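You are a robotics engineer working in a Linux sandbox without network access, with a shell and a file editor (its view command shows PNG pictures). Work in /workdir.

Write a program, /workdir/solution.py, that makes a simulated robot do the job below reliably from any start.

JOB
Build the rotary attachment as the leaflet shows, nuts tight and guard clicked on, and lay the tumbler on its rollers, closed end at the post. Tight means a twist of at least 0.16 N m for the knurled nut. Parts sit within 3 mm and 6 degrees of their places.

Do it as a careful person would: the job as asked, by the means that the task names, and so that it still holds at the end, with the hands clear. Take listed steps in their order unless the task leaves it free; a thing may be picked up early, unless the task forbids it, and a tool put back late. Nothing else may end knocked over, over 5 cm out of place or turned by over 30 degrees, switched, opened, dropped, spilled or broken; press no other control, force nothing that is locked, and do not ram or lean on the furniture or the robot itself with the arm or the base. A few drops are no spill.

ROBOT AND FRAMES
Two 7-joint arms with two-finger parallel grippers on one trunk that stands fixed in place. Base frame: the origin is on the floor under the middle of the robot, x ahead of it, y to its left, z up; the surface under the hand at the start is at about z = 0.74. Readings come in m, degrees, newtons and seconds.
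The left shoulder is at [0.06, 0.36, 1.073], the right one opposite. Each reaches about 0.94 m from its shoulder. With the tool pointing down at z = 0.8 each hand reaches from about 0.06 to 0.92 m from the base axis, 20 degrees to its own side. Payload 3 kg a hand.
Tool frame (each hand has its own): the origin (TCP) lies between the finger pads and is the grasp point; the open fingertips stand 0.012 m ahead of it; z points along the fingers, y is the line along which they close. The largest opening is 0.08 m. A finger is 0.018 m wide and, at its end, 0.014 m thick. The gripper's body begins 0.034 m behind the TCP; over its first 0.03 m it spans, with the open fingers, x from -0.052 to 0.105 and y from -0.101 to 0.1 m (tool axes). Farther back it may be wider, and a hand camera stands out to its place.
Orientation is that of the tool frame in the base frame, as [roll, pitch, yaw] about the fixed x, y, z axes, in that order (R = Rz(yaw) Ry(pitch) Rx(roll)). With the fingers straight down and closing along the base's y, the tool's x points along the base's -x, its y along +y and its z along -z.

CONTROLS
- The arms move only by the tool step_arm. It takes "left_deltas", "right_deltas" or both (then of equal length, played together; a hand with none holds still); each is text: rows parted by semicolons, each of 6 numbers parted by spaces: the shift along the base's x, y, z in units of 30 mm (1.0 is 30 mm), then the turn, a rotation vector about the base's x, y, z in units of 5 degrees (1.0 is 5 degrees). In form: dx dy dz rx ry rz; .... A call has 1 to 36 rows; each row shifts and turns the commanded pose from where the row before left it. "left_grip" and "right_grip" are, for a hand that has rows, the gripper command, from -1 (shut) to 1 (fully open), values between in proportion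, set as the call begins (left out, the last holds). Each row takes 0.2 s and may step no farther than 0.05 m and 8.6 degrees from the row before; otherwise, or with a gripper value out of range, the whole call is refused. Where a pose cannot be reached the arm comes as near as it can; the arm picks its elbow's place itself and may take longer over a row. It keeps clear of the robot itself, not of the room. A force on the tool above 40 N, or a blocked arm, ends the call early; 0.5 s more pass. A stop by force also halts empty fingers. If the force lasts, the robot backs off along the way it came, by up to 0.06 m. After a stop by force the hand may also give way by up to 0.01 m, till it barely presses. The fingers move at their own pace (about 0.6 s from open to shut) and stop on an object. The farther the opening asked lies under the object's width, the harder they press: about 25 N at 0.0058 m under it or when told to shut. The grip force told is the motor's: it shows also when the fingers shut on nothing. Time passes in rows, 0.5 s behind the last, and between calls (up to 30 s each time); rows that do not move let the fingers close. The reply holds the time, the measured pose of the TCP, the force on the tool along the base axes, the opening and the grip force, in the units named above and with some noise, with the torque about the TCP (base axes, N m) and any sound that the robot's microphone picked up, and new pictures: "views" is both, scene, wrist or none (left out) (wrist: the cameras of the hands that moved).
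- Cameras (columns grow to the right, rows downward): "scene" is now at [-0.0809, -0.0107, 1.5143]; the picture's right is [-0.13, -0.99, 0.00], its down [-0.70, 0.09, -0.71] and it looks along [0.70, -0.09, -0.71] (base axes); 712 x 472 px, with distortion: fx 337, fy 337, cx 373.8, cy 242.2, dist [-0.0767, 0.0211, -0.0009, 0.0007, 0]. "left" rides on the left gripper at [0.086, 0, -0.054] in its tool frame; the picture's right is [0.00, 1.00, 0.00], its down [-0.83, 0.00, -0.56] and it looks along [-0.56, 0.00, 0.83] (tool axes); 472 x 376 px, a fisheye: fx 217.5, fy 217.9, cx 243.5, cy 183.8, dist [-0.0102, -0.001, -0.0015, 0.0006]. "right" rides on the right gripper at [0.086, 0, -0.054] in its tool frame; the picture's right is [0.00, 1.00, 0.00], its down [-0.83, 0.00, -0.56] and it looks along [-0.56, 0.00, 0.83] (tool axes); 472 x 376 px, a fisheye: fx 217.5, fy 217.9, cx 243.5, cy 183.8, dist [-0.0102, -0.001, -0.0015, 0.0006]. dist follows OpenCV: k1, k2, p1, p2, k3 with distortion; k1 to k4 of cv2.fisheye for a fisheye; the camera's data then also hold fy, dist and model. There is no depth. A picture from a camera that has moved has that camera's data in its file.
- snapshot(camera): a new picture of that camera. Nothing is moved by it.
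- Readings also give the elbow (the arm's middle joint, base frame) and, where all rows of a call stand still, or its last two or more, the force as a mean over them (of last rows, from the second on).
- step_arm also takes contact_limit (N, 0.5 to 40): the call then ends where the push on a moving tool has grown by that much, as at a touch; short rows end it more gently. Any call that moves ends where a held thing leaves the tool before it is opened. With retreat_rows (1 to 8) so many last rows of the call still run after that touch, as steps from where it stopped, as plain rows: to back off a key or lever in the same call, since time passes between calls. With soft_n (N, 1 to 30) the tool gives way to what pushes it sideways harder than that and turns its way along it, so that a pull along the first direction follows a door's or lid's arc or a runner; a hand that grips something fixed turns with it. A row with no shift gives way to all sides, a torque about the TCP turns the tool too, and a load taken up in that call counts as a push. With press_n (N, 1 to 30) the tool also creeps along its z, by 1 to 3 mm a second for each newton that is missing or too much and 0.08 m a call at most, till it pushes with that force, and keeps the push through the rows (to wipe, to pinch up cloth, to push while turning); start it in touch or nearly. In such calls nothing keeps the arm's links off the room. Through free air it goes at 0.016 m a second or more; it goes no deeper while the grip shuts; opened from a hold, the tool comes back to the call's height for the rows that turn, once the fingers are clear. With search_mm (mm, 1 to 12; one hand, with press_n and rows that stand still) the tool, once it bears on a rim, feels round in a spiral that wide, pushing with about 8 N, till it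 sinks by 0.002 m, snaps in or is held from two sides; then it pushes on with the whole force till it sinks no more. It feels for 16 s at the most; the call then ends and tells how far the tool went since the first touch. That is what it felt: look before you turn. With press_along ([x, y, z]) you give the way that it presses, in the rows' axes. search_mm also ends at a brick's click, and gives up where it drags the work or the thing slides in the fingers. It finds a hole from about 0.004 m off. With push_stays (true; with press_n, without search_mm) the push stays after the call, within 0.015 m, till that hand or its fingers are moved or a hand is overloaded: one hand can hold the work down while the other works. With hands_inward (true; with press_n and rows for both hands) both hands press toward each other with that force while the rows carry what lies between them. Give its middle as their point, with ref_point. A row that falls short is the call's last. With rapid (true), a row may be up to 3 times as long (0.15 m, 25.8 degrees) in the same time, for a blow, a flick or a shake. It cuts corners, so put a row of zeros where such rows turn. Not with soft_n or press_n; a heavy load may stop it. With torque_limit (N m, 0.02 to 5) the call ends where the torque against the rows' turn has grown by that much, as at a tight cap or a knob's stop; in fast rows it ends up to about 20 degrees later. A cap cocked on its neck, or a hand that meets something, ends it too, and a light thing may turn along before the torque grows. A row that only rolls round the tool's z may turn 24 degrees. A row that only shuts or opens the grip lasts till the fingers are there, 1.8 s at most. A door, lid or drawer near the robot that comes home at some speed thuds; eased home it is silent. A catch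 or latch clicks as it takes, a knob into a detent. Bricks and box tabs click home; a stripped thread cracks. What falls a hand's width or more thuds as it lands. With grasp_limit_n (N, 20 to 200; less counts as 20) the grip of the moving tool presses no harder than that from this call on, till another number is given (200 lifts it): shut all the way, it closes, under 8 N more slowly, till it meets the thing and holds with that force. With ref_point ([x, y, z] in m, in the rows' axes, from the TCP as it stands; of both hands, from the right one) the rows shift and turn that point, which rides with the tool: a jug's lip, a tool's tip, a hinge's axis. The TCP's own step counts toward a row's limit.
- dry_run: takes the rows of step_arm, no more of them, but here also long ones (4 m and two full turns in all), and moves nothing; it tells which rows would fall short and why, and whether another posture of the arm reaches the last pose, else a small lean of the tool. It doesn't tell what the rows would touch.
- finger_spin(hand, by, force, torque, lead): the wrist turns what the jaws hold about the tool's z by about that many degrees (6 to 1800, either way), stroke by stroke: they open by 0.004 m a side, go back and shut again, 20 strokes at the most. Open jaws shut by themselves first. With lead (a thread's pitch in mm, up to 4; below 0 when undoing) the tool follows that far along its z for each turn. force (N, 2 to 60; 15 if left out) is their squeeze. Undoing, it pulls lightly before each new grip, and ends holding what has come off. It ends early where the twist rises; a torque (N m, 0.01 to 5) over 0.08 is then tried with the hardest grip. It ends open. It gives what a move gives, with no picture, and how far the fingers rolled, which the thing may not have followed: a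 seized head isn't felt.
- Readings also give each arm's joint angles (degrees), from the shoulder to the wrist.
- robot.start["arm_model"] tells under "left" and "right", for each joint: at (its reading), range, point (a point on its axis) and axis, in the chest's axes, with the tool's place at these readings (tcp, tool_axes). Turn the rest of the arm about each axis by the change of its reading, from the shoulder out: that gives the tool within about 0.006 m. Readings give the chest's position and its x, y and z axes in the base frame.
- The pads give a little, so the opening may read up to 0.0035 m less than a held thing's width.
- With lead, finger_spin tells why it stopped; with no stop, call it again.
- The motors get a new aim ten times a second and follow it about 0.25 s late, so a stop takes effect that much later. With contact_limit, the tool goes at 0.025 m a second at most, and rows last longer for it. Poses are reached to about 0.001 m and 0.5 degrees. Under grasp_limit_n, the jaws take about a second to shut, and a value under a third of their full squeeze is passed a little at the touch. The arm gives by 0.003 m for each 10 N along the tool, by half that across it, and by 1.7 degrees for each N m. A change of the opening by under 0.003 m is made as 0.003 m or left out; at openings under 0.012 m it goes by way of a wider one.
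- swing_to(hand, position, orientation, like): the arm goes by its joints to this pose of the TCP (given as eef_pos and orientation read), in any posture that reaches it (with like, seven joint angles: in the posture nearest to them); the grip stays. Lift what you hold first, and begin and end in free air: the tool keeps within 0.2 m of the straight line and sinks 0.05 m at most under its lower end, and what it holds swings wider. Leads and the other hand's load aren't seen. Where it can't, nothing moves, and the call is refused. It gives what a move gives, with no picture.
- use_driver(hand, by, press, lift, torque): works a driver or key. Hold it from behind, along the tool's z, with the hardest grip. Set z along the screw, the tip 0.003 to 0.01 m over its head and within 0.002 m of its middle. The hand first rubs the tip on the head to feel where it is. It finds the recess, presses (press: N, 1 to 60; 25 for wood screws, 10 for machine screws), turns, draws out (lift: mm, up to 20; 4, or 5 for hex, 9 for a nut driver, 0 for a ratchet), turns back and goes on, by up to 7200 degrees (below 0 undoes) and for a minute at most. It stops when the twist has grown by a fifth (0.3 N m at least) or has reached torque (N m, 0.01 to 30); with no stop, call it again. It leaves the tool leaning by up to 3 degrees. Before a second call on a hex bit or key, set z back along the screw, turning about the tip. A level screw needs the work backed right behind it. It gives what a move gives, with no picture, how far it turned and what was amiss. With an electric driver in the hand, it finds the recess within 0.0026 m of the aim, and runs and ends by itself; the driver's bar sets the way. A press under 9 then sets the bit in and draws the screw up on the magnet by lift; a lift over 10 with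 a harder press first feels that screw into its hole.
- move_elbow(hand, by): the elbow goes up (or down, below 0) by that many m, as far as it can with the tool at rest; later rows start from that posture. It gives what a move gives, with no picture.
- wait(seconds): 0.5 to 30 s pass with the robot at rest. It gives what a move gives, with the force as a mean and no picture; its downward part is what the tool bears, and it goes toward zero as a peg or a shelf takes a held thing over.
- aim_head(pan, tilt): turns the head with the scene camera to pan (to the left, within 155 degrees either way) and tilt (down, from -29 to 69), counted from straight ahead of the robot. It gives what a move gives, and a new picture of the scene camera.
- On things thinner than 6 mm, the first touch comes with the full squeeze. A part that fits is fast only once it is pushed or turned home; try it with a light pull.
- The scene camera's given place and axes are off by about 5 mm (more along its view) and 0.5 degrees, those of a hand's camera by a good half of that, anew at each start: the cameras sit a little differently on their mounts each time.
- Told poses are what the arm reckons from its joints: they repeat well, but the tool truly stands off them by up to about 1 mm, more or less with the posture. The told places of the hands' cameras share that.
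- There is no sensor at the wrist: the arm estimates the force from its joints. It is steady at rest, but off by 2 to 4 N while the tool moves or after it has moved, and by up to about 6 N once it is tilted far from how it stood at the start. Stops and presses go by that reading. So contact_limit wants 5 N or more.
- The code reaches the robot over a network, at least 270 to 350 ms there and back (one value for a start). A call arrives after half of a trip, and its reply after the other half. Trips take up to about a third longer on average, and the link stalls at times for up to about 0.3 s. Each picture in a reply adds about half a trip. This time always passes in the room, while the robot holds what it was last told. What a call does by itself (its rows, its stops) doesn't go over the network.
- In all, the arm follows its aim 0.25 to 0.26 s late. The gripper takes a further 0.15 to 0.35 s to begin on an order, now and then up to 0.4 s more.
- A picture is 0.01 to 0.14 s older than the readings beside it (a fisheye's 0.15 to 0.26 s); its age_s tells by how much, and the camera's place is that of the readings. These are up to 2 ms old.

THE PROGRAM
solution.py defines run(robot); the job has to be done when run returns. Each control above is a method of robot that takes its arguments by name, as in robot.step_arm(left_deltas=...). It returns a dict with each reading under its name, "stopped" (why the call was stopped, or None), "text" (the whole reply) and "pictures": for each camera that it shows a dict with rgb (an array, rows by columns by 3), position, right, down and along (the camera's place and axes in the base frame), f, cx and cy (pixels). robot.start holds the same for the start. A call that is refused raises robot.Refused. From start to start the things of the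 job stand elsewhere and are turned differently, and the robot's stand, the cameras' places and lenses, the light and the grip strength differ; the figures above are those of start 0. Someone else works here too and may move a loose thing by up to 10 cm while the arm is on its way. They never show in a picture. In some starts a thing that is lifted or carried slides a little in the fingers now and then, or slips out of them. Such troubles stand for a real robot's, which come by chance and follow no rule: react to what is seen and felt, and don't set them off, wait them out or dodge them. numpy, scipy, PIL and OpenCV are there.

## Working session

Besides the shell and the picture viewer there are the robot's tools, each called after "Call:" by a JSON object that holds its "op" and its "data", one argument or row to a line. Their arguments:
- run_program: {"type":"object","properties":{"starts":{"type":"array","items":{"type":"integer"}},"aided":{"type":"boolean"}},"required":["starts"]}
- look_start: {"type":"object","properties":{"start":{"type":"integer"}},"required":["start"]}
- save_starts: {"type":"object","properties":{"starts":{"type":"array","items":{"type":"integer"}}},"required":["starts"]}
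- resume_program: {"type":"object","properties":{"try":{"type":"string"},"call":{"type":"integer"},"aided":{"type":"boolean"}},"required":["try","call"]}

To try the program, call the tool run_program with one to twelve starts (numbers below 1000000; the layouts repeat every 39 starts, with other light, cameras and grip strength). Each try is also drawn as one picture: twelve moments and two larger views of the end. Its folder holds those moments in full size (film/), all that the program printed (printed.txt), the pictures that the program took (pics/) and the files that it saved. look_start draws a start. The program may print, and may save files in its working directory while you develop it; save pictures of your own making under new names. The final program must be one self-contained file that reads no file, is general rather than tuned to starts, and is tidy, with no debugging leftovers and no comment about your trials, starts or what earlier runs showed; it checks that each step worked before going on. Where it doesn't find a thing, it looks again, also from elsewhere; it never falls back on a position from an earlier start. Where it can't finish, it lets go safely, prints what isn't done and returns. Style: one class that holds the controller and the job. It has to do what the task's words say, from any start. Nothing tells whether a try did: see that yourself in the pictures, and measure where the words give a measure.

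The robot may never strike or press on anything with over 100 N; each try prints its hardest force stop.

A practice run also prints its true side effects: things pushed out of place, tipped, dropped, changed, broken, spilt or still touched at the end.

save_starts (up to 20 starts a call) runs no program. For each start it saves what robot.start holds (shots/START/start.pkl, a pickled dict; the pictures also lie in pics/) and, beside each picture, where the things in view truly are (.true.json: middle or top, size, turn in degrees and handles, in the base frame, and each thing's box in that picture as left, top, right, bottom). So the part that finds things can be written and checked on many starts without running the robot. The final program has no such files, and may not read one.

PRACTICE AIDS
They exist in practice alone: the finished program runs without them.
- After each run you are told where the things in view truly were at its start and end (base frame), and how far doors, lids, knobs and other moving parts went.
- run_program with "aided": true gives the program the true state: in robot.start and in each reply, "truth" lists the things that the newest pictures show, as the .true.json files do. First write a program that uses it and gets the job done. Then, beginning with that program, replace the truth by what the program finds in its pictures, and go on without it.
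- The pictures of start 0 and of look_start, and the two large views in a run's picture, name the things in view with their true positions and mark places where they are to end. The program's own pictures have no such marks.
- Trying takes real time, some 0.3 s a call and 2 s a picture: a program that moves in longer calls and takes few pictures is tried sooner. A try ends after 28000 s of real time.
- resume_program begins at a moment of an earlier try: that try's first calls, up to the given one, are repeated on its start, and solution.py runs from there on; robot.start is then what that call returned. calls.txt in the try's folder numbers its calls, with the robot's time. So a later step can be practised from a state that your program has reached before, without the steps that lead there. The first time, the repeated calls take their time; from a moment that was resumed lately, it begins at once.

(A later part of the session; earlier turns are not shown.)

```bash
cd /workdir; cat parts/e_job.py
```

```text
# ----------------------------------------------------------------------------------------- the job

CAMERA_ON_TOOL = np.array([0.086, 0, -0.054]), unit([-0.56, 0, 0.83])
AS_TAKEN = (2 * MM, 0.2 * MM, 0.15 * MM, 0.001, 0.001, 0.002)
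SLID = (2 * MM, 0.2 * MM, 3 * MM, 0.001, 0.001, 0.002)
SWUNG = (2 * MM, 0.2 * MM, 3 * MM, 0.002, 0.1, 0.002)
STAYING = (3 * MM, 3 * MM, 0.5 * MM, 0.0015, 0.0015, 0.03)
ON_PINS = (1 * MM, 1 * MM, 3 * MM, 0.04, 0.04, 0.03)
NEAR_SPANS = (12, 8, 5, 3, 1.5)
HOVER = 55 * MM
EMPTY = 6 * MM
HOP_COST = 3.5
NUT_PITCH = 1 * MM
NUT_OPEN, NUT_SOFT = 31 * MM, 19.5 * MM
NUT_TWIST = 0.16


class RotaryBuilder:
    """Drives the two arms through the leaflet's steps. A step that goes wrong raises RuntimeError."""

    def __init__(self, robot):
        self.robot = robot
        self.reply = robot.start
        self.cameras = {}
        self.aims = {hand: self.tool(hand) for hand in HANDS}
        self.things = []
        self.base = None
        self.desk = self.table_top = None
        self.strangers = None
        self.working = None
        self.held = None
        self.heard = ''
        self.setbacks = 0
        self.troubled = False
        self.chance = np.random.default_rng(0)

    def note(self, text):
        print(f'{self.reply["clock"]:6.1f} s  {text}')

    # Moving

    def tool(self, hand):
        turn = Rotation.from_euler('xyz', self.reply[f'{hand}_orientation'], degrees=True)
        return frame(self.reply[f'{hand}_eef_pos'], turn.as_matrix())

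    def opening(self, hand):
        return self.reply[f'{hand}_width']

    def anchored(self, hand):
        """Whether the fingers squeeze something that they do not carry."""
        return self.held is None and self.opening(hand) > 0.01 and self.reply[f'{hand}_gripper_force'] > 3

    def play(self, hand, poses, opening=None, look=False, **options):
        """Steps a hand through poses, a row each. Tells whether it got through without a stop."""
        poses = list(poses) + [poses[-1]] * look
        if opening is not None:
            options[f'{hand}_grip'] = float(np.clip(opening / 0.04 - 1, -1, 1))
        for first in range(0, len(poses), 36):
            path = [self.aims[hand]] + poses[first:first + 36]
            rows = [np.r_[(b[:3, 3] - a[:3, 3]) / 0.03, np.degrees(rotvec(b[:3, :3] @ a[:3, :3].T)) / 5]
                    for a, b in zip(path, path[1:])]
            options[f'{hand}_deltas'] = ';'.join(' '.join(f'{v:.4f}' for v in row) for row in rows)
            if look and first + 36 >= len(poses):
                options['views'] = 'wrist'
            try:
                self.reply = self.robot.step_arm(**options)
            except self.robot.Refused as refusal:
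                raise RuntimeError(f'a move was refused: {refusal}')
            self.heard += str(self.reply.get('heard') or '')
            self.follow(hand, path, 'press_n' in options or 'soft_n' in options)
            if self.held:
                self.held.pose = self.tool(hand) @ self.held.in_hand
                if self.opening(hand) < EMPTY:
                    raise RuntimeError(f'the {self.held.kind.name} slipped out of the fingers')
            if self.reply['stopped']:
                return False
        return True

    def follow(self, hand, path, yielding):
        """Keeps track of the commanded pose, which the tool misses by a little each time."""
        tool, aim = self.tool(hand), path[-1]
        miss = tool[:3, 3] - aim[:3, 3]
        if "row's line" in self.reply['text']:
            way = unit(aim[:3, 3] - path[0][:3, 3])
            self.aims[hand] = shifted(aim, way * (miss @ way))
        elif yielding or self.reply['stopped'] or 'measured one' in self.reply['text'] or np.linalg.norm(miss) > 0.012:
            self.aims[hand] = tool
        elif np.linalg.norm(miss) < 2 * MM and not np.allclose(path[0], aim) and not self.anchored(hand):
            turn = cv2.Rodrigues(0.25 * rotvec(tool[:3, :3] @ aim[:3, :3].T))[0]
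            self.aims[hand] = frame(aim[:3, 3] + 0.25 * miss, turn @ aim[:3, :3])
        else:
            self.aims[hand] = aim

    def move(self, hand, pose, pace=0.045, **options):
        return self.play(hand, blend(hand, self.aims[hand], pose, pace), **options)

    def grip(self, hand, opening, rows=1):
        self.play(hand, [self.aims[hand]] * rows, opening)

    def home_in(self, hand, *poses):
        """Moves slowly through some poses nearby."""
        stops = [self.aims[hand], *poses]
        if not self.play(hand, [pose for a, b in zip(stops, stops[1:]) for pose in blend(hand, a, b, 0.02)]):
            raise RuntimeError(f'the {hand} hand was stopped: {self.reply["stopped"]}')

    def others(self, *excepted):
        return [thing for thing in self.things if all(thing is not other for other in excepted)]

    def ground(self, *without):
        return terrain(self.others(self.held, *without), self.strangers)

    def travel(self, hand, goal, opening=None, look=False):
        """Takes a hand up, over everything on the way, and down to a pose."""
        if self.working not in (None, hand):
            self.park(self.working)
        self.working = hand
        start = self.aims[hand]
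        points = np.vstack(hand_points(round(max(self.opening(hand), opening or 0) / MM)))
        if self.held:
            points = np.vstack([points, carry(self.held.in_hand, self.held.kind.skin)])
        corners = [start, goal]
        if np.linalg.norm(goal[:2, 3] - start[:2, 3]) > 6 * MM or np.linalg.norm(rotvec(goal[:3, :3] @ start[:3, :3].T)) > 0.1:
            track, ground = np.array([start] + blend(hand, start, goal, 0.012)), self.ground()
            room = np.minimum(headroom(ground.clear, spread_over(track, points)) - 15 * MM,
                              headroom(ground.far, posture(hand, track)[0][:, None]) - 0.06)
            if room.min() < 0:
                level = (track[:, 2, 3] - room).max()
                corners[1:1] = [shifted(pose, (level - pose[2, 3]) * Z) for pose in corners if pose[2, 3] < level]
        path = [pose for a, b in zip(corners, corners[1:]) for pose in blend(hand, a, b)]
        if not self.play(hand, path, opening, look):
            raise RuntimeError(f'the {hand} hand was stopped on its way: {self.reply["stopped"]}')
        if np.linalg.norm(self.tool(hand)[:3, 3] - goal[:3, 3]) > 0.01:
            raise RuntimeError(f'the {hand} hand did not get to its place')

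    def park(self, hand):
        self.working = hand
        self.travel(hand, frame((0.42, 0.45 * HANDS[hand], 1.0), pointing(0, 0)))
        self.working = None

    # Looking

    def view(self, hand):
        """The newest picture of a hand's camera."""
        if hand not in (self.reply.get('pictures') or {}):
            self.reply = {**self.reply, **self.robot.snapshot(camera=hand)}
        picture, tool = self.reply['pictures'][hand], self.tool(hand)
        return view_of(picture, self.cameras.setdefault(hand, camera_of(picture, tool)), tool, self.opening(hand))

    def look_at(self, hand, point, yaw, distance=0.28):
        """A view of a point, from as near to the asked side as the arm allows; None if it allows none."""
        tools, costs = [], []
        for turn, lean, away in itertools.product(range(-90, 91, 15), (-15, 0, 15), (1, 1.2, 1.5)):
            R = pointing(yaw + turn, lean)
            tools.append(frame(point - R @ (CAMERA_ON_TOOL[0] + away * distance * CAMERA_ON_TOOL[1]), R))
            costs.append(abs(turn) / 25 + 6 * (away - 1))
        tools = np.array(tools)
        tools[:, 2, 3] = np.maximum(tools[:, 2, 3], TABLE + (0.09 if self.strangers is not None else 0.17))
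        costs = costs + rate(hand, np.array([shifted(tool, -0.025 * Z) for tool in tools]), 0.08, self.ground())
        if not np.isfinite(costs.min()):
            return None
        self.travel(hand, tools[costs.argmin()], None if self.held else 0.08, look=True)
        return self.view(hand)

    def locate(self, thing, views, spans, askew=True):
        """Fits a loose thing to the views: level on what it stands on, or askew if that matches clearly better."""
        kind, others = thing.kind, self.others(thing)
        heights, eye = relief_of(others), np.mean([eye_of(view)[:3, 3] for view in views], 0)
        free = Record(kind=kind, pose=thing.pose, quality=0)
        if askew or kind.loose:
            fit([free], views, others, [ASKEW], spans)
        best = Record(kind=kind, pose=settled(kind, levelled(kind, free.pose), heights, eye) if kind.seats else free.pose)
        fit([best], views, others, [RESTING], spans)
        distance, turn = mismatch(kind, best.pose, free.pose)
        if free.quality > best.quality + 0.04 and (distance > 5 * MM or turn > 4):
            best, bearing = free, settled(kind, free.pose, heights, eye)
            if abs(bearing[2, 3] - free.pose[2, 3]) < 5 * MM:
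                best.pose = bearing
        thing.pose, thing.quality, thing.support = best.pose, best.quality, best.support

    def believable(self, thing, views):
        """Whether a find is well inside two of the views, and not inside some known thing."""
        seen = sum(sample(open_field(view), project(view, middle(thing))) > 0.5 for view in views)
        rivals = [other for other in self.things if other.kind.seats and thing.kind.seats]
        return thing.quality > CONVINCING and seen > 1 and not any(overlap(thing, other) for other in rivals)

    def seek(self, kind, views, wanted, area=AREA, thorough=False):
        """Up to so many things of a kind that these views show and that are not known yet, best first."""
        def enough(things):
            return sum(thing.quality > CERTAIN for thing in things) >= wanted

        found = []
        for up in kind.rests:
            symmetric = abs(up[2]) > 0.9 and len(kind.turns) > 1
            for guess in itertools.islice(scan(kind, up, views, self.things, area, self.table_top), wanted + 4):
                tried = [Record(kind=kind, pose=turned(guess, rot(Z, flip), carry(guess, kind.pivot)), seat=None, up=up)
                         for flip in ((0,) if symmetric else (0, 180))]
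                for thing in tried:
                    self.locate(thing, views, (10, 6, 4), thorough)
                    if thing.quality > 0.6 * CONVINCING:
                        self.locate(thing, views, (4, 2.5, 1.5), thorough)
                best = max(tried, key=lambda thing: thing.quality)
                best.quality -= 0.04 * (up is not kind.rests[0])
                if self.believable(best, views):
                    rivals = [other for other in found if overlap(best, other)]
                    if all(other.quality < best.quality for other in rivals):
                        found = [other for other in found if not overlap(best, other)] + [best]
                if enough(thing for thing in found if thing.up is up):
                    break
            if enough(found) and not (kind.loose or thorough):
                break
        return sorted(found, key=lambda thing: -thing.quality)[:wanted]

    def look_around(self, thing):
        """Two near views of a thing, from different sides."""
        point = middle(thing)
        return [view for yaw in (-45, 45) if (view := self.look_at(self.hand_for(point[1]), point, yaw, 0.18))]

    def hand_for(self, y):
        return 'left' if y > 0.1 or (y > -0.1 and self.working == 'left') else 'right'

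    def hunt(self, kind, near):
        """Looks for one more thing of a kind: from several sides around a point, then all over the table."""
        around = np.clip([(near[i] - 0.18, near[i] + 0.18) for i in (0, 1)], *np.transpose(AREA)[..., None])
        rounds = [(around, [(near[0], near[1], yaw) for yaw in (0, 70, -70)])]
        for y in sorted((-0.25, 0.05, 0.35), key=lambda y: abs(y - near[1])):
            rounds.append((AREA, [(x, y, yaw) for x, yaw in ((0.6, 45), (0.85, 0), (0.7, -45))]))
        for area, stops in rounds:
            views = []
            for x, y, yaw in stops:
                views += filter(None, [self.look_at(self.hand_for(y), np.array([x, y, TABLE]), yaw)])
                for thing in self.seek(kind, views, 2, area, thorough=True) if len(views) > 1 else ():
                    if thing.quality > CERTAIN or yaw < 0:
                        self.things.append(thing)
                        self.locate(thing, self.look_around(thing) or views, NEAR_SPANS)
                        if thing.quality > CONVINCING:
                            cell = (middle(thing)[1::-1] - MAP_CORNER[::-1]) / MM
                            cv2.circle(self.strangers, cell.astype(int).tolist(), int(kind.radius / MM) + 15, TABLE, -1)
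                            return thing
                        self.things.pop()
        raise RuntimeError(f'no {kind.name} was found')

    def survey(self):
        """Looks over the table from all sides of the base."""
        views = [self.view(hand) for hand in HANDS]
        further = [(hand, np.array([x, 0.15 * side, TABLE])) for x in (0.75, 0.6, 0.9) for hand, side in HANDS.items()]
        while not self.find_base(views):
            if not further:
                raise RuntimeError('the base was not found')
            views += filter(None, [self.look_at(*further.pop(0), 0, 0.4)])
        centre = self.base.pose[:3, 3]
        stations = {'right': (((-0.02, -0.30), 0), ((-0.02, -0.12), 80), ((-0.12, -0.12), 40), ((-0.04, -0.05), -15)),
                    'left': (((0.04, 0.30), 0), ((-0.12, 0.30), 20), ((-0.10, 0.10), -85), ((-0.03, 0.08), 0))}
        self.map_table([view for hand, stops in stations.items() for offset, yaw in stops
                        if (view := self.look_at(hand, centre + (*offset, 0), yaw))])
        return True

    def find_base(self, views):
        ways = [Record(kind=BASE, pose=guess @ frame(turn=rot(Z, flip)), seat=None)
                for guess in itertools.islice(scan(BASE, Z, views, [], AREA), 1) for flip in (0, 180)]
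        for way in ways:
            fit([way], views, [], [RESTING], spans=(12, 8, 5, 3))
        ways = [way for way in ways if way.quality > 0.2]
        if ways:
            self.base = max(ways, key=lambda way: way.quality)
            self.things = [self.base]
        return bool(ways)

    def find_leaflet(self, views):
        """Finds the leaflet, which leans behind the base and faces the robot, so as to keep clear of it."""
        behind = (self.base.pose[0, 3] + 0.06, AREA[0][1] + 0.05), AREA[1]
        ways = [Record(kind=LEAFLET, pose=guess @ frame(turn=rot(Z, 180 * (guess[0, 0] < 0))), seat=None)
                for guess in itertools.islice(scan(LEAFLET, Z, views, self.things, behind), 4)]
        for way in ways:
            fit([way], views, self.things, [RESTING], spans=(12, 8, 6, 4, 2.5, 1.5))
        self.things += sorted((way for way in ways if way.quality > 0.7 * CONVINCING), key=lambda way: -way.quality)[:1]

    def map_table(self, views):
        """Calibrates the hand cameras on the base, then finds the parts and whatever else stands about."""
        cameras = list(self.cameras.values())
        self.find_base(views)
        fit(self.things, views, [], [RESTING], spans=(8, 6, 4, 2.5, 1.5), cameras=cameras)
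        if self.base.quality < CONVINCING:
            raise RuntimeError('the base was not recognised')
        self.find_leaflet(views)
        self.desk, self.table_top = table_outlines(views, self.base.pose[1, 3])
        for kind in (TRAY, ROLLER, TUMBLER, MOTOR, GUARD, BAR, POST, BLOCK, NUT):
            self.things += self.seek(kind, views, len(kind.seats) or 1)
        for roller in self.loose(ROLLER):
            if roller.pose[2, 3] > TABLE + 0.018:
                yaw = math.degrees(math.atan2(roller.pose[1, 2], roller.pose[0, 2]))
                self.things.append(Record(kind=CRADLE, pose=frame((*roller.pose[:2, 3], TABLE), rot(Z, yaw)), seat=None))
        sure = [thing for thing in self.things if any(thing.kind is kind for kind in (BASE, TRAY, BLOCK, MOTOR, GUARD, POST))]
        fit(sure, views, self.things, [RESTING] * len(sure), spans=(2.5, 1.5), cameras=cameras)
        self.strangers = carve(views, self.things, self.desk, self.table_top)

    def loose(self, kind):
        return [thing for thing in self.things if thing.kind is kind and thing.seat is None]

    def seated(self, kind=None):
        return [thing for thing in self.things if thing.seat is not None and (kind is None or thing.kind is kind)]

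    def assembly(self, parts, pose):
        """The base with some of its parts, as one thing that stands level at a pose."""
        shape = BASE.shape + [moved(solid, thing.seat) for thing in parts for solid in thing.kind.shape]
        yaw = math.degrees(math.atan2(pose[1, 0], pose[0, 0]))
        return Record(kind=Record(shape=shape, middle=BASE.middle), pose=frame((*pose[:2, 3], TABLE), rot(Z, yaw)))

    def sight_base(self, views, search=True):
        """Brings the place of the base, and of all that sits on it, up to date. Tells whether the views show it."""
        fixed = [thing for thing in self.seated() if not thing.kind.round]
        whole = self.assembly(fixed, self.base.pose)
        fit([whole], views, self.others(self.base, *fixed), [STAYING], (8, 5, 3, 1.5))
        if search and whole.quality < 1.1 * CONVINCING:
            offsets = [step * np.array([math.cos(a), math.sin(a), 0]) for step in (0.012, 0.03, 0.06) for a in range(6)]
            guesses = [shifted(self.base.pose, offset) for offset in [0, *offsets]]
            guesses += [guess @ frame(turn=rot(Z, flip)) for flip in (0, 180)
                        for guess in itertools.islice(scan(BASE, Z, views, [], AREA), 1)]
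            for guess in guesses:
                other = self.assembly(self.seated(), guess)
                for spans in ((25, 16, 12, 8), (8, 5, 3, 1.5)):
                    fit([other], views, self.others(self.base, *self.seated()), [RESTING], spans)
                whole = max(whole, other, key=lambda option: option.quality)
                if whole.quality > CERTAIN:
                    break
        if whole.quality < (0.9 if search else 1.1) * CONVINCING:
            return False
        self.base.pose, self.base.quality = whole.pose, whole.quality
        for thing in self.seated():
            thing.pose = self.base.pose @ thing.seat
        return True

    def track_base(self, hand):
        """Sights the base in the newest view, or else from farther off. Tells whether the hand stayed where it was."""
        if self.sight_base([self.view(hand)]):
            return True
        self.note('the base is not where it was; looking for it')
        views = []
        for yaw in (0, 50, -50):
            views += filter(None, [self.look_at(hand, self.base.pose[:3, 3], yaw, 0.33)])
            if len(views) > 1 and self.sight_base(views):
                return False
        raise RuntimeError('the base was not found')

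    def sight_held(self, view):
        """Finds how the held thing sits in the fingers: as it was taken, unless the view shows that it slid."""
        thing, best = self.held, Record(merit=-1)
        axes, pads, taken = view.tool[:3, :3] @ thing.axes, carry(view.tool, PAD_CENTRE * Z), view.tool @ thing.taken
        pinched = Record(shape=thing.kind.shape, middle=carry(inverse(taken), pads))
        downs = (0, 6 * MM, 12 * MM)
        ways = [(AS_TAKEN, 0, 0, 0)] + [(SLID, 0.07, 0, down) for down in downs]
        ways += [(SWUNG, 0.13, turn, down) for turn in (0, 12, -12, 25, -25) for down in downs]
        for spreads, doubt, turn, down in ways:
            guess = Record(kind=pinched, pose=shifted(turned(taken, rot(axes[:, 1], turn), pads), -down * axes[:, 2]))
            fit([guess], [view], self.others(thing), [spreads], NEAR_SPANS, axes)
            across, _, up = (middle(guess) - pads) @ axes / MM
            guess.merit = guess.quality - doubt - np.clip(0.02 * (abs(across) - 2), 0, 0.1) - np.clip(0.04 * (up - 1.5), 0, 0.1)
            best = max(best, guess, key=lambda option: option.merit)
            if best.merit > 0.68 and spreads is SWUNG:
                break
        thing.quality = best.quality
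        if best.quality < 0.8 * CONVINCING:
            raise RuntimeError(f'the {thing.kind.name} is not seen clearly in the fingers')
        thing.pose, thing.in_hand = best.pose, inverse(view.tool) @ best.pose

    # Planning

    def cheapest(self, hand, thing, costs, targets, ground, final=False):
        """The leg with the least of these costs, which are given by target and grasp."""
        target, grasp = np.unravel_index(costs.argmin(), costs.shape)
        grasps = grasps_of(thing.kind)
        leg = Record(cost=costs.min() + 0.3 * (self.working not in (None, hand)), hand=hand, thing=thing, ground=ground,
                     grip=grasps.tool[grasp], width=grasps.width[grasp], target=targets[target], final=final, rough=False)
        leg.tools = [hold(hand, thing.kind, pose, leg.grip, leg.width + spare, ground)
                     for pose, spare in ((thing.pose, ground.spare), (leg.target, PUT_SPARE))]
        return leg

    def route(self, thing, goal, ground):
        """The first leg of the cheapest way to a goal: straight there, or by way of a spot on the table."""
        kind = thing.kind
        picks = {hand: grasp_costs(hand, kind, thing.pose, ground.spare, ground) for hand in HANDS}
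        picks = {hand: costs + self.setbacks * self.chance.random(len(costs)) for hand, costs in picks.items()}
        puts = {hand: grasp_costs(hand, kind, goal, PUT_SPARE, ground) for hand in HANDS}
        tilt = 0 if kind is ROLLER or kind is TUMBLER else angle(thing.pose[2, :3], goal[2, :3])
        extra = grasps_of(kind).cost + 2 * HOP_COST * (tilt > 12)
        legs = [self.cheapest(hand, thing, (picks[hand] + puts[hand] + extra)[None], [goal], ground, True) for hand in HANDS]
        if min(leg.cost for leg in legs) > HOP_COST + 2 and np.isfinite([*puts.values()]).any():
            dislike = distance_from(np.array([0.68, np.clip((middle(thing)[1] + goal[1, 3]) / 2, -0.05, 0.15)]))
            for up in kind.rests:
                if (up is kind.rests[0] or angle(up, Z) < tilt - 30) and (spots := free_spots(kind, up, ground, self.desk, dislike)):
                    onward = np.min([leg_costs(hand, kind, puts[hand], spots, ground.spare, ground).min(1) for hand in HANDS], 0)
                    onward = np.minimum(onward, 25 + angle(up, kind.rests[0]) / 10) + dislike(np.array(spots)[:, :3, 3]) + HOP_COST
                    legs += [self.cheapest(hand, thing, leg_costs(hand, kind, picks[hand], spots, PUT_SPARE, ground) + onward[:, None],
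                                           spots, ground) for hand in HANDS]
        best = min(legs, key=lambda leg: leg.cost)
        if ground.slack and best.cost > 25 and np.isfinite([*puts.values()]).any():
            best = min(best, self.fetch(thing, ground), key=lambda leg: leg.cost)
        if not best.final:
            best.tools += self.cheapest(hand := min(HANDS, key=lambda h: puts[h].min()), thing, puts[hand][None], [goal], ground).tools[1:]
        return best

    def fetch(self, thing, ground):
        """A leg that takes a thing any old how from where no square grasp has room, and puts it down in the open."""
        kind, best = thing.kind, Record(cost=np.inf, final=True)
        for hand, side in HANDS.items():
            grips = rough_grips(hand, thing, ground)
            dislike = distance_from(np.array([0.66, 0.25 * side]))
            for rank, up in enumerate(kind.rests if grips else ()):
                spots = free_spots(kind, up, ground, self.desk, dislike, 6)
                spots = [spot for spot in spots if mismatch(kind, spot, thing.pose)[0] > 0.03]
                for cost, tool, width in grips if spots else ():
                    grip = inverse(thing.pose) @ tool
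                    costs, tools = holds(hand, kind, [shifted(spot, 3 * MM * Z) for spot in spots], grip[None],
                                         np.array([width]), PUT_SPARE, ground)
                    cost += 12 + 3 * rank + 0.5 * costs.min() + self.setbacks * self.chance.random()
                    if cost < best.cost:
                        best = Record(cost=cost, hand=hand, thing=thing, ground=ground, grip=grip, width=width, rough=True,
                                      target=spots[costs.argmin()], final=False, tools=[tool, tools[costs.argmin(), 0]])
        return best

    def aside(self, thing, busy, ground):
        """A leg that takes a thing away from some busy points, and from where work is still to be done."""
        kind = thing.kind
        work = [middle(other) for other in self.others(thing) if other.kind.seats and other.seat is None]
        work = np.array(work + [carry(self.base.pose, (u * MM, 0, 0)) for u in ROWS * 2 + (-113,)] + list(busy) * 3)

        def dislike(places):
            nearness = np.maximum(0, 1 - np.linalg.norm(places[:, None, :2] - work[:, :2], axis=2) / 0.18) ** 2
            return 15 * nearness.sum(1) + distance_from(middle(thing))(places) + 15 * np.maximum(0, places[:, 0] - 0.78)

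        spots = free_spots(kind, kind.rests[0], ground, self.desk, dislike, 24)
        legs = [self.cheapest(hand, thing, dislike(np.array(spots)[:, :3, 3])[:, None]
                              + leg_costs(hand, kind, grasp_costs(hand, kind, thing.pose, ground.spare, ground), spots, PUT_SPARE, ground),
                              spots, ground) for hand in HANDS if spots]
        return min(legs, key=lambda leg: leg.cost, default=Record(cost=np.inf))

    def clear_plan(self, solve, kind):
        """What solve(ground maker) plans, unless a tall loose part should make way first: then the leg that moves it."""
        best = Record(cost=np.inf)
        for ground in (self.ground, lambda *without: tight(self.ground(*without)),
                       lambda *without: tight(terrain(self.others(*without), None))):
            best = min(best, solve(ground), key=lambda plan: plan.cost)
            if best.cost > HOP_COST + 3:
                tall = [thing for thing in self.things if thing.kind.seats and thing.kind is not kind and thing.seat is None
                        and carry(thing.pose, thing.kind.skin)[:, 2].max() > TABLE + 0.03]
                free = solve(lambda *without: ground(*without, *tall))
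                for thing in sorted(tall, key=lambda t: -middle(t)[2]) if free.cost + HOP_COST + 2 < best.cost else ():
                    if np.isinf(crowding(np.array(free.tools), free.width + PUT_SPARE, terrain([thing], None))).any():
                        leg = self.aside(thing, [tool[:3, 3] for tool in free.tools[:1] + free.tools[-1:]], ground(thing))
                        if np.isfinite(leg.cost):
                            return leg
            if best.cost < 25:
                break
        if np.isinf(best.cost):
            raise RuntimeError(f'no hand has room for the {kind.name}')
        return best

    def plan(self, kind, goal):
        """The next leg toward having one of the loose things of a kind at a goal."""
        def solve(ground):
            best = Record(cost=np.inf)
            for thing in sorted(self.loose(kind), key=lambda t: np.linalg.norm(middle(t) - goal[:3, 3])):
                if best.cost > HOP_COST + 2:
                    best = min(best, self.route(thing, goal, ground(thing)), key=lambda leg: leg.cost)
            return best

        for thing in self.loose(kind) if self.setbacks in (2, 5) else ():
            self.confirm(thing, self.look_around(thing))
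        if not self.loose(kind):
            self.hunt(kind, self.base.pose[:3, 3])
        return self.clear_plan(solve, kind)

    def stroke(self, nut, ground):
        """The best clockwise stroke on a seated nut, long and with a deep grip: a hand and its tool poses, ten degrees apart."""
        grasps, options = grasps_of(NUT), []
        for hand, (grip, cost) in itertools.product(HANDS, zip(grasps.tool, grasps.cost)):
            if grip[2, 2] < -0.75:
                tools = np.array([frame(nut.pose[:3, 3], rot(Z, -yaw)) @ grip for yaw in range(0, 720, 10)])
                able = np.tile(np.isfinite(rate(hand, tools[:36], NUT_OPEN, ground)), 2)
                first, count = max(((i, np.argmin(np.r_[able[i:i + 28], False])) for i in range(36)), key=lambda run: run[1])
                cost = 2 * cost + (25 / (count - 1) if count > 3 else np.inf) + 6 * (1 + grip[2, 2]) + 0.3 * (hand != self.working)
                options.append(Record(cost=cost, hand=hand, thing=nut, width=0.022, tools=list(tools[first:first + count]),
                                      grip=inverse(nut.pose) @ tools[first], sweep=10 * (count - 1)))
        return min(options, key=lambda option: option.cost)
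```

```bash
cd /workdir; cat parts/f_job.py; cat dev/z_dev.py; cat build.sh; cat dev/ed.py
```

```text
    # Handling

    def take(self, leg):
        """Looks at a thing from just above and grips it. Tells False if it lay otherwise than the leg needs."""
        hand, thing, kind = leg.hand, leg.thing, leg.thing.kind
        grip, width, tool = leg.grip, leg.width, leg.tools[0]
        opening = min(width + leg.ground.spare, 0.08)
        expected = thing.pose = tool @ inverse(grip)
        lowest = carry(tool, np.vstack(hand_points(round(opening / MM))))[:, 2].min()
        hover = max(HOVER, carry(thing.pose, kind.skin)[:, 2].max() + 0.01 - lowest)
        self.travel(hand, shifted(tool, hover * way_out(tool)), opening, look=True)
        self.confirm(thing, [self.view(hand)])
        tool = thing.pose @ grip
        distance, turn = mismatch(kind, expected, thing.pose)
        if thing.quality < CONVINCING or distance > 0.01 or turn > 15 or np.isinf(rate(hand, tool[None], opening, tight(leg.ground))[0]):
            return False
        self.home_in(hand, shifted(tool, (hover - 0.02) * way_out(tool)))
        if not self.move(hand, tool, 0.007, contact_limit=9) and self.tool(hand)[2, 3] > tool[2, 3] + 2 * MM:
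            raise RuntimeError(f'the fingers met something on the way down to the {kind.name}')
        self.grip(hand, 0)
        slack = (inverse(self.tool(hand)) @ tool)[:3, 3] * [1, 0, 1]
        if leg.rough and self.opening(hand) > EMPTY:
            width, square = self.opening(hand), squared(kind, grip, self.opening(hand))
            grip = grip if square is None else square
        if not width - 3.5 * MM < self.opening(hand) < width + 2 * MM:
            raise RuntimeError(f'the fingers did not close on the {kind.name} as they should')
        thing.in_hand = thing.taken = shifted(inverse(grip), slack)
        thing.width, thing.home = width, thing.pose
        up = way_out(tool) @ tool[:3, :3]
        thing.axes, self.held = np.array([np.cross(Y, up), Y, up]).T, thing
        return True

    def confirm(self, thing, views):
        """Fits a loose thing to near views; if they do not show it there, it is sought anew."""
        expected, thing.quality = thing.pose, 0
        if views:
            self.locate(thing, views, NEAR_SPANS)
        if thing.quality < CONVINCING:
            self.note(f'the {thing.kind.name} is not where it was; looking for it')
            self.things = self.others(thing)
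            self.hunt(thing.kind, carry(expected, thing.kind.middle))

    def let_go(self, hand):
        """Opens the fingers a little and draws them up, for a look at what they held."""
        self.held = None
        self.grip(hand, min(self.opening(hand) + PUT_SPARE + 0.5 * MM, 0.08))
        tool = self.aims[hand]
        if not self.move(hand, shifted(tool, HOVER * way_out(tool)), 0.025, look=True):
            raise RuntimeError(f'the {hand} hand was stopped as it let go: {self.reply["stopped"]}')
        return self.view(hand)

    def set_down(self, hand, spots, ground):
        """Stands the held thing on the handiest of some spots; where the fingertips are in the way, from just above it."""
        thing = self.held
        for lift, margins in itertools.product((0, 3 * MM, 6 * MM), (ground, tight(ground))):
            costs, tools = holds(hand, thing.kind, [shifted(spot, lift * Z) for spot in spots], inverse(thing.in_hand)[None],
                                 np.array([thing.width]), PUT_SPARE, margins)
            if np.isfinite(costs.min()):
                tool = tools[np.argmin(costs[:, 0] + np.linspace(0, 3, len(spots))), 0]
                self.travel(hand, shifted(tool, 0.015 * Z))
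                self.move(hand, shifted(tool, -0.5 * MM * Z), 0.005, contact_limit=6)
                thing.pose = shifted(tool @ thing.in_hand, -lift * Z)
                self.confirm(thing, [self.let_go(hand)])
                return True
        return False

    def put_away(self, hand, choice):
        """Stands the held thing on a chosen spot or, if it is not held fit for that, on any other."""
        kind, ground, near = self.held.kind, self.ground(), distance_from(np.array([0.68, 0.1 * HANDS[hand]]))
        if not (self.set_down(hand, [choice], ground) or self.set_down(
                hand, [spot for up in kind.rests for spot in free_spots(kind, up, ground, self.desk, near)], ground)):
            raise RuntimeError(f'there is no place to put the {kind.name} down')

    def shift(self, leg):
        """Moves a thing to a spot on the table."""
        if self.take(leg):
            self.put_away(leg.hand, leg.target)

    def insert(self, leg):
        """Carries the held thing over its place, lines it up by sight and lowers it there."""
        hand, thing, kind, ground = leg.hand, self.held, self.held.kind, leg.ground
        opening = thing.width + PUT_SPARE
        tool = hold(hand, kind, leg.target, inverse(thing.in_hand), opening, ground)
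        if tool is None:
            raise RuntimeError(f'the {kind.name} cannot go to its place as it is held')
        seat = inverse(self.base.pose) @ tool @ thing.in_hand
        entry = shifted(seat, kind.entry)
        points = carry(self.base.pose @ entry, kind.skin)
        high, gate = 8 * MM - headroom(ground.near, points), 3 * MM - headroom(ground.close, points)

        def aim(place, lift):
            return shifted(self.base.pose @ place @ inverse(thing.in_hand), lift * Z)

        def check_room():
            if np.isinf(rate(hand, aim(seat, MM)[None], opening, tight(terrain(self.others(thing), None)))[0]):
                raise RuntimeError(f'the hand has no room to bring the {kind.name} home as it is held')

        top = max(carry(other.pose, other.kind.skin)[:, 2].max() for other in [self.base, *self.seated()])
        for first in (max(high, top + 8 * MM - points[:, 2].min()), high):
            for lift in (first, high, high, high):
                self.travel(hand, aim(entry, lift), look=True)
                self.sight_held(self.view(hand))
                stayed = self.track_base(hand)
                check_room()
                if stayed and mismatch(kind, thing.pose, shifted(self.base.pose @ entry, high * Z))[0] < 6 * MM:
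                    break
            else:
                raise RuntimeError(f'the {kind.name} cannot be lined up with its place')
            self.home_in(hand, aim(entry, high - 2 * MM), aim(entry, gate))
            if kind is TUMBLER:
                self.move(hand, aim(seat, gate), 0.004, contact_limit=6)
            if self.lower(hand, aim(entry if kind is NUT else seat, -0.5 * MM)[2, 3]):
                return seat
            self.move(hand, shifted(self.tool(hand), (aim(entry, high)[2, 3] - self.tool(hand)[2, 3]) * Z), 0.02)
        raise RuntimeError(f'the {kind.name} does not go in')

    def lower(self, hand, height):
        """Lowers the held thing till the tool is at a height. Tells whether it can be let go there.

        Held up on a pin's tip, it is rubbed round till it drops on. A block that binds halfway down its
        long pin slides home by itself.
        """
        for tried, radius in enumerate((2.5, 3.5, 2.5, 4.5, None)):
            start = self.aims[hand]
            self.move(hand, shifted(start, (height - start[2, 3]) * Z), 0.007, contact_limit=7)
            short = self.tool(hand)[2, 3] - height
            if short < 2.5 * MM or radius is None or self.held.kind is TUMBLER:
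                return short < 3.5 * MM
            if self.held.kind is BLOCK and tried and 15 * MM < short < 33 * MM:
                return True
            self.note(f'the {self.held.kind.name} is held up {short / MM:.0f} mm above its place')
            start, times = self.aims[hand], np.linspace(0, 1, 23)
            swirl = radius * np.minimum(1, np.minimum(1.6 * times, 8 - 8 * times)) * np.exp(17j * times)
            depths = np.minimum(2.5 + 3.5 * times, short / MM + 1)
            self.play(hand, [shifted(start, np.array([side.real, side.imag, -depth]) * MM) for side, depth in zip(swirl, depths)])
            self.play(hand, [frame(self.tool(hand)[:3, 3], start[:3, :3])])

    def sits(self, thing, seat, views, within):
        """Whether the views show a thing in its seat; its pose is brought up to date either way."""
        thing.pose = self.base.pose @ seat
        self.sight_base(views)
        seen = Record(kind=thing.kind, pose=self.base.pose @ seat)
        fit([seen], views, self.others(thing), [ON_PINS], (10, 6, 4, 2.5, 1.5))
        distance, turn = mismatch(thing.kind, seen.pose, self.base.pose @ seat)
        thing.pose, thing.quality, thing.off = seen.pose, seen.quality, distance
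        return seen.quality > 0.85 * CONVINCING and distance < within and turn < 5

    def check(self, thing, seat, view):
        """Whether a thing sits in its seat, by the view at hand or else by a look from two sides."""
        return self.sits(thing, seat, [view], 2.5 * MM) or self.sits(thing, seat, self.look_around(thing), 3.5 * MM)

    def recover(self):
        """Brings the working hand back to being empty and clear after a step went wrong."""
        hand, thing = self.working, self.held
        if hand is None:
            return
        if thing is None:
            self.let_go(hand)
        elif self.opening(hand) < EMPTY:
            self.held, self.things = None, self.others(thing)
            self.hunt(thing.kind, middle(thing))
        else:
            self.put_away(hand, thing.home)

    # The leaflet's steps

    def persist(self, step, patience):
        """Repeats a step until it tells that it is done, recovering from so many setbacks. Tells whether it got done."""
        self.setbacks = 0
        for _ in range(patience + 10):
            try:
                if self.troubled:
                    self.recover()
                    self.troubled = False
                if step():
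                    return True
            except (RuntimeError, ValueError) as trouble:
                self.note(trouble)
                self.setbacks, self.troubled = self.setbacks + 1, True
                if self.setbacks > patience:
                    break
        return False

    def mount(self, kind, seat):
        """Does one leg of bringing a loose thing of a kind into a seat. Tells whether it now sits there."""
        leg = self.plan(kind, self.base.pose @ shifted(seat, kind.entry * (kind is NUT)))
        if not leg.final:
            self.shift(leg)
        elif self.take(leg):
            thing, leg.target, self.heard = self.held, self.base.pose @ seat, ''
            place = self.insert(leg)
            if self.check(thing, shifted(place, kind.entry * (kind is NUT)), self.let_go(leg.hand)):
                thing.seat, thing.fast, thing.thread = place, kind is not NUT and kind is not GUARD, kind.entry[2]
                return True
            self.note(f'the {kind.name} does not sit in its place')
            self.things = self.others(thing)
            self.hunt(kind, middle(thing))
        return False

    def twist(self, stroke, squeeze, degrees, step, **options):
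        """Grips the nut, turns it clockwise, lets go and turns the hand back. Tells whether the turn was made in full."""
        hand, nut = stroke.hand, stroke.thing
        start = shifted(nut.pose @ stroke.grip, nut.thread * Z)
        quick = 22 if start[2, 2] < -0.99 else 11

        def after(turn):
            return shifted(turned(start, rot(Z, -turn), nut.pose[:3, 3]), -min(nut.thread, turn / 360 * NUT_PITCH) * Z)

        if np.linalg.norm(start[:3, 3] - self.aims[hand][:3, 3]) > 0.5 * MM:
            self.home_in(hand, start)
        self.grip(hand, squeeze)
        if not 0.019 < self.opening(hand) < 0.0245:
            raise RuntimeError('the fingers did not close on the nut as they should')
        turns = np.linspace(0, degrees, math.ceil(degrees / min(step, quick)) + 2)[1:]
        free = self.play(hand, map(after, turns), rapid=step > 8, **options)
        if self.opening(hand) < 0.019:
            raise RuntimeError('the fingers slid off the nut')
        self.grip(hand, NUT_OPEN)
        made = degrees / 2 - math.degrees(rotvec(self.aims[hand][:3, :3] @ after(degrees / 2)[:3, :3].T)[2])
        made = float(np.clip(made, 0, degrees))
        sunk = min(nut.thread, made / 360 * NUT_PITCH)
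        way_back = [shifted(turned(start, rot(Z, -turn), nut.pose[:3, 3]), -sunk * Z)
                    for turn in np.linspace(made, 0, math.ceil(made / quick) + 2)[1:]]
        nut.thread -= sunk
        if not self.play(hand, way_back, look=True, rapid=True):
            raise RuntimeError(f'the {hand} hand was stopped over the nut: {self.reply["stopped"]}')
        self.sight_base([self.view(hand)], search=False)
        return free

    def tighten(self, nut):
        """Runs a nut down its stud, pulls it up with the hardest grip and tries whether it resists the twist asked for."""
        while (stroke := self.clear_plan(lambda ground: self.stroke(nut, ground(nut)), NUT)).thing is not nut:
            self.shift(stroke)
        hand, sweep, was = stroke.hand, stroke.sweep, nut.pose
        self.travel(hand, shifted(nut.pose @ stroke.grip, 0.04 * Z), NUT_OPEN, look=True)
        if not self.track_base(hand) or mismatch(NUT, was, nut.pose)[0] > 8 * MM:
            return False
        start = shifted(nut.pose @ stroke.grip, nut.thread * Z)
        self.home_in(hand, shifted(start, 0.02 * Z))
        if not self.move(hand, start, 0.005, contact_limit=9) and self.tool(hand)[2, 3] > start[2, 3] + 2 * MM:
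            raise RuntimeError('the fingers met something on the way down to the nut')
        for _ in range(math.ceil(10 * 360 / sweep)):
            if nut.thread - sweep / 360 * NUT_PITCH > 0.4 * MM:
                self.twist(stroke, NUT_SOFT, sweep, 22)
            elif not self.twist(stroke, 0, sweep, 11, torque_limit=1.2 * NUT_TWIST):
                break
        for _ in range(4):
            for _ in range(math.ceil(100 / sweep)):
                self.twist(stroke, 0, min(sweep, 100), 8)
            if resists := not self.twist(stroke, 0, min(sweep, 50), 4, torque_limit=1.2 * NUT_TWIST):
                break
        if not self.check(nut, nut.seat, self.let_go(hand)):
            raise RuntimeError('the nut is not down on its bar')
        if not resists:
            raise RuntimeError('the nut does not come tight')
        return True

    def click(self, guard):
        """Presses the guard down with shut fingers until it is heard to take."""
        top, ground = carry(guard.pose, (0, 0, 54 * MM)), self.ground()
        tips = hand_points(0)[0]
        tips = tips[tips[:, 2] > 0.011]
        turns = [pointing(yaw, lean) for yaw in range(0, 360, 15) for lean in (0, 10, 20, 30)]
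        lowest = [(spots := tips @ R.T)[spots[:, 2] < spots[:, 2].min() + 0.5 * MM].mean(0) for R in turns]
        tools = np.array([frame(top + 4 * MM * Z - low, R) for R, low in zip(turns, lowest)])
        costs = {hand: rate(hand, tools, 0, ground) + 8 * (1 + tools[:, 2, 2]) + 0.3 * (hand != self.working) for hand in HANDS}
        hand = min(HANDS, key=lambda hand: costs[hand].min())
        if np.isinf(costs[hand].min()):
            raise RuntimeError('no hand can press the guard')
        tool = tools[costs[hand].argmin()]
        self.travel(hand, shifted(tool, 0.01 * Z), 0)
        self.grip(hand, 0)
        self.home_in(hand, tool)
        self.move(hand, shifted(tool, -(0.022 + 0.004 * self.setbacks) * Z), 0.002, contact_limit=23 + 3 * self.setbacks)
        self.move(hand, shifted(self.tool(hand), HOVER * Z), 0.02)
        self.play(hand, [self.aims[hand]], 0.05, look=True)
        if not self.check(guard, guard.seat, self.view(hand)):
            raise RuntimeError('the guard is not in its place')
        if 'snap' not in self.heard and 'click' not in self.heard:
            raise RuntimeError('the guard did not click')
        return True

    def occupant(self, kind, seat):
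        return next((thing for thing in self.seated(kind) if mismatch(kind, thing.seat, seat)[0] < 5 * MM), None)

    def build(self):
        """Goes through the leaflet's steps, as far as they can be done."""
        if self.strangers is None and not self.persist(self.survey, 2):
            return
        for kind in ORDER:
            for seat in sorted(kind.seats, key=lambda seat: (seat[0, 3] > 0, -(self.base.pose @ seat)[0, 3])):
                if not self.occupant(kind, seat) and not self.persist(lambda: self.mount(kind, seat), 7):
                    return
                thing, fasten = self.occupant(kind, seat), self.tighten if kind is NUT else self.click
                thing.fast = thing.fast or self.persist(lambda: fasten(thing), 3)
                self.note(f'{kind.name}: ' + ('done' if thing.fast else 'in place, but not fast'))

    def withdraw(self):
        """Takes the working hand out of the way."""
        if self.working:
            self.park(self.working)
        return True

    def report(self):
        """Prints what is not done."""
        left = [f'{kind.name} not {"in place" if thing is None else "fast"}' for kind in ORDER for seat in kind.seats
                if (thing := self.occupant(kind, seat)) is None or not thing.fast]
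        self.note('Not done: ' + ', '.join(left) if left else 'The attachment is built and the tumbler lies on its rollers.')

    def work(self):
        try:
            self.build()
        finally:
            self.troubled = self.troubled or self.held is not None
            self.persist(self.withdraw, 2)
            self.report()


def run(robot):
    RotaryBuilder(robot).work()


# ---- development layer (not part of the final file)
import pickle, io, os, time, traceback, zlib
KINDS = {k.name: k for k in (BASE, TRAY, LEAFLET, CRADLE) + ORDER}
TRUE = {'rotary base': BASE, 'bearing block': BLOCK, 'stepper motor': MOTOR, 'drive roller': ROLLER, 'keeper bar': BAR,
        'knurled nut': NUT, 'gear guard': GUARD, 'stop post': POST, 'steel tumbler': TUMBLER}
class _P(pickle.Pickler):
    def persistent_id(self, o):
        if isinstance(o, Record) and getattr(o, 'name', None) in KINDS: return o.name
class _U(pickle.Unpickler):
    def persistent_load(self, n): return KINDS[n]
def _dumps(o):
    f = io.BytesIO(); _P(f).dump(o); return f.getvalue()
def read_log(folder):
    out = []
    with open(folder + '/log.pkl', 'rb') as f:
        while True:
            try: out.append(pickle.load(f))
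            except Exception: return out
def reply_of(entry):
    r = dict(entry['reply']); r['pictures'] = {k: {**p, 'rgb': cv2.imdecode(p['rgb'], 1)} for k, p in (r.get('pictures') or {}).items()}; return r
def restore(b, log, n):
    """state as it was when call n had just been asked for"""
    es = [e for e in log if e['n'] <= n]
    vars(b).update(_U(io.BytesIO(es[-1]['state'])).load())
    maps = [e['maps'] for e in es if e['maps']]
    if maps: m = pickle.loads(zlib.decompress(maps[-1])); b.strangers, b.table_top, b.desk = m[0], m[1], m[-1]
    if b.held and not hasattr(b.held, 'taken'): b.held.taken = b.held.in_hand
class Tap:
    def __init__(s, robot): s.r = robot; s.start = robot.start; s.Refused = robot.Refused; s.n = 0; s.sig = None; s.f = open('log.pkl', 'wb'); s.truth = {}
    def write(s, name, kw, reply):
        b = s.b; saved = [(t, vars(t).pop('relief', None)) for t in b.things + [b.held] * bool(b.held)]
        state = _dumps({k: v for k, v in vars(b).items() if k not in ('robot', 'reply', 'strangers', 'table_top', 'desk')})
        for t, r in saved:
            if r is not None: t.relief = r
        sig = None if b.strangers is None else float(b.strangers.sum(dtype=np.float64))
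        maps = zlib.compress(pickle.dumps((b.strangers, b.table_top, b.desk)), 1) if sig != s.sig else None; s.sig = sig
        r = dict(reply); r['pictures'] = {k: {**p, 'rgb': cv2.imencode('.png', np.asarray(p['rgb']))[1]} for k, p in (r.get('pictures') or {}).items()}
        stack = '>'.join(f.name for f in traceback.extract_stack() if f.name in vars(RotaryBuilder) and f.name not in ('build', 'play', 'work', 'persist'))
        pickle.dump(dict(n=s.n, name=name, kw=kw, reply=r, state=state, maps=maps, stack=stack), s.f); s.f.flush()
    def __getattr__(s, name):
        def call(**kw):
            reply = getattr(s.r, name)(**kw); s.n += 1; s.write(name, kw, reply)
            if reply.get('stopped') and 'press_n' not in kw and 'contact_limit' not in kw: s.b.log(f'STOP {reply["stopped"]}')
            return reply
        return call
def true_error(reply, thing):
    T = reply.get('truth') or []; T = T['things'] if isinstance(T, dict) else T
    c = [(middle(thing) - t['centre'], t) for t in T if TRUE.get(t['name']) is thing.kind]
    if not c: return ''
    d, t = min(c, key=lambda e: np.linalg.norm(e[0]))
    yaw = math.degrees(math.atan2(thing.pose[1, 0], thing.pose[0, 0]))
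    return 'err %s yaw %.1f/%s tilt %.1f/%s' % (np.round(d / MM, 1), yaw, t['yaw'], angle(thing.pose[:3, 2], Z), t['tilt'])
class Dev(RotaryBuilder):
    def log(self, text):
        with open('trace.txt', 'a') as f: f.write(f'{self.robot.n:4d} {self.reply["clock"]:6.1f} {text}\n')
    def note(self, text):
        self.log('* %s' % text)
        if isinstance(text, ValueError): self.log(traceback.format_exc())
        if not str(text).endswith((': done','above its place')) and not str(text).startswith('press'): print(f'{self.robot.n} {str(text)[:110]}')
    def tell(self, tag, t): self.log('  %s %s q%.2f %s %s' % (tag, t.kind.name, getattr(t, 'quality', -1), np.round(middle(t) / MM).astype(int), true_error(self.reply, t)))
    def map_table(self, views):
        super().map_table(views)
        for t in self.things:
            if t.kind is not CRADLE: self.tell('map', t)
    def confirm(self, thing, views):
        was = middle(thing); super().confirm(thing, views); self.tell('confirm(moved %.1f)' % (np.linalg.norm(middle(thing) - was) / MM), thing)
    def sight_held(self, view):
        was = self.held.in_hand
        try: super().sight_held(view)
        finally: self.tell('held(slid %s %.1f)' % (np.round((carry(self.held.in_hand, self.held.kind.middle) - carry(was, self.held.kind.middle)) / MM, 1), mismatch(self.held.kind, was, self.held.in_hand)[1]), self.held)
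    def sight_base(self, views, **k):
        was = self.base.pose; ok = super().sight_base(views, **k); self.tell('base(%s moved %s %.2f)' % (ok, np.round((self.base.pose - was)[:2, 3] / MM, 1), mismatch(BASE, was, self.base.pose)[1]), self.base); return ok
    def sits(self, thing, seat, views, within):
        ok = super().sits(thing, seat, views, within); self.tell('sits(%s off %.1f)' % (ok, thing.off / MM), thing); return ok
    def take(self, leg):
        self.log('take %s %s %s cost %.1f leans %s tight %d' % (leg.thing.kind.name, leg.hand, 'final' if leg.final else 'rough' if leg.rough else 'hop', leg.cost, [round(angle(t[:3, 2], -Z)) for t in leg.tools if t is not None], leg.ground.slack))
        return super().take(leg)
def run(robot):
    tap = Tap(robot); b = tap.b = Dev(tap); tap.write('start', {}, robot.start)
    if RESUME:
        restore(b, read_log('/workdir/runs/' + RESUME[0]), RESUME[1] + 1); tap.n = RESUME[1]
        for c in b.cameras.values(): vars(c).setdefault('mount', frame((0.086,0,-0.054),np.array([[0,1,0],[-0.8267,0,-0.5626],[-0.5626,0,0.8267]]).T))
    try: ENTRY(b)
    except Exception:
        b.log(traceback.format_exc()); print(traceback.format_exc()[-150:])
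    print('end', tap.n, 'calls', b.reply['clock'], 's; cpu %.0f' % time.process_time())
ENTRY = lambda b: b.work()
RESUME = None
#!/bin/sh
# ./build.sh            -> dev/sol.py (with dev layer)
# ./build.sh go [extra] -> also solution.py with dev layer (+ extra line);  ./build.sh final -> clean solution.py
cd /workdir && cat parts/[a-y]_*.py dev/z_dev.py > dev/sol.py
if [ "$1" = "go" ]; then cp dev/sol.py solution.py; echo "$2" >> solution.py; fi
if [ "$1" = "final" ]; then cat parts/[a-y]_*.py > solution.py; fi
# tiny edit helper:  with Ed('parts/x.py') as R: R(old,new)
class Ed:
    def __init__(s,p): s.p='/workdir/'+p; s.t=open(s.p).read()
    def __enter__(s): return s
    def __call__(s,a,b,n=1):
        assert s.t.count(a)==n,(s.t.count(a),a); s.t=s.t.replace(a,b)
    def between(s,a,z,b):
        i=s.t.index(a); j=s.t.index(z,i+1) if z else len(s.t); s.t=s.t[:i]+b+s.t[j:]
    def __exit__(s,e,*_):
        if e is None: open(s.p,'w').write(s.t)
```

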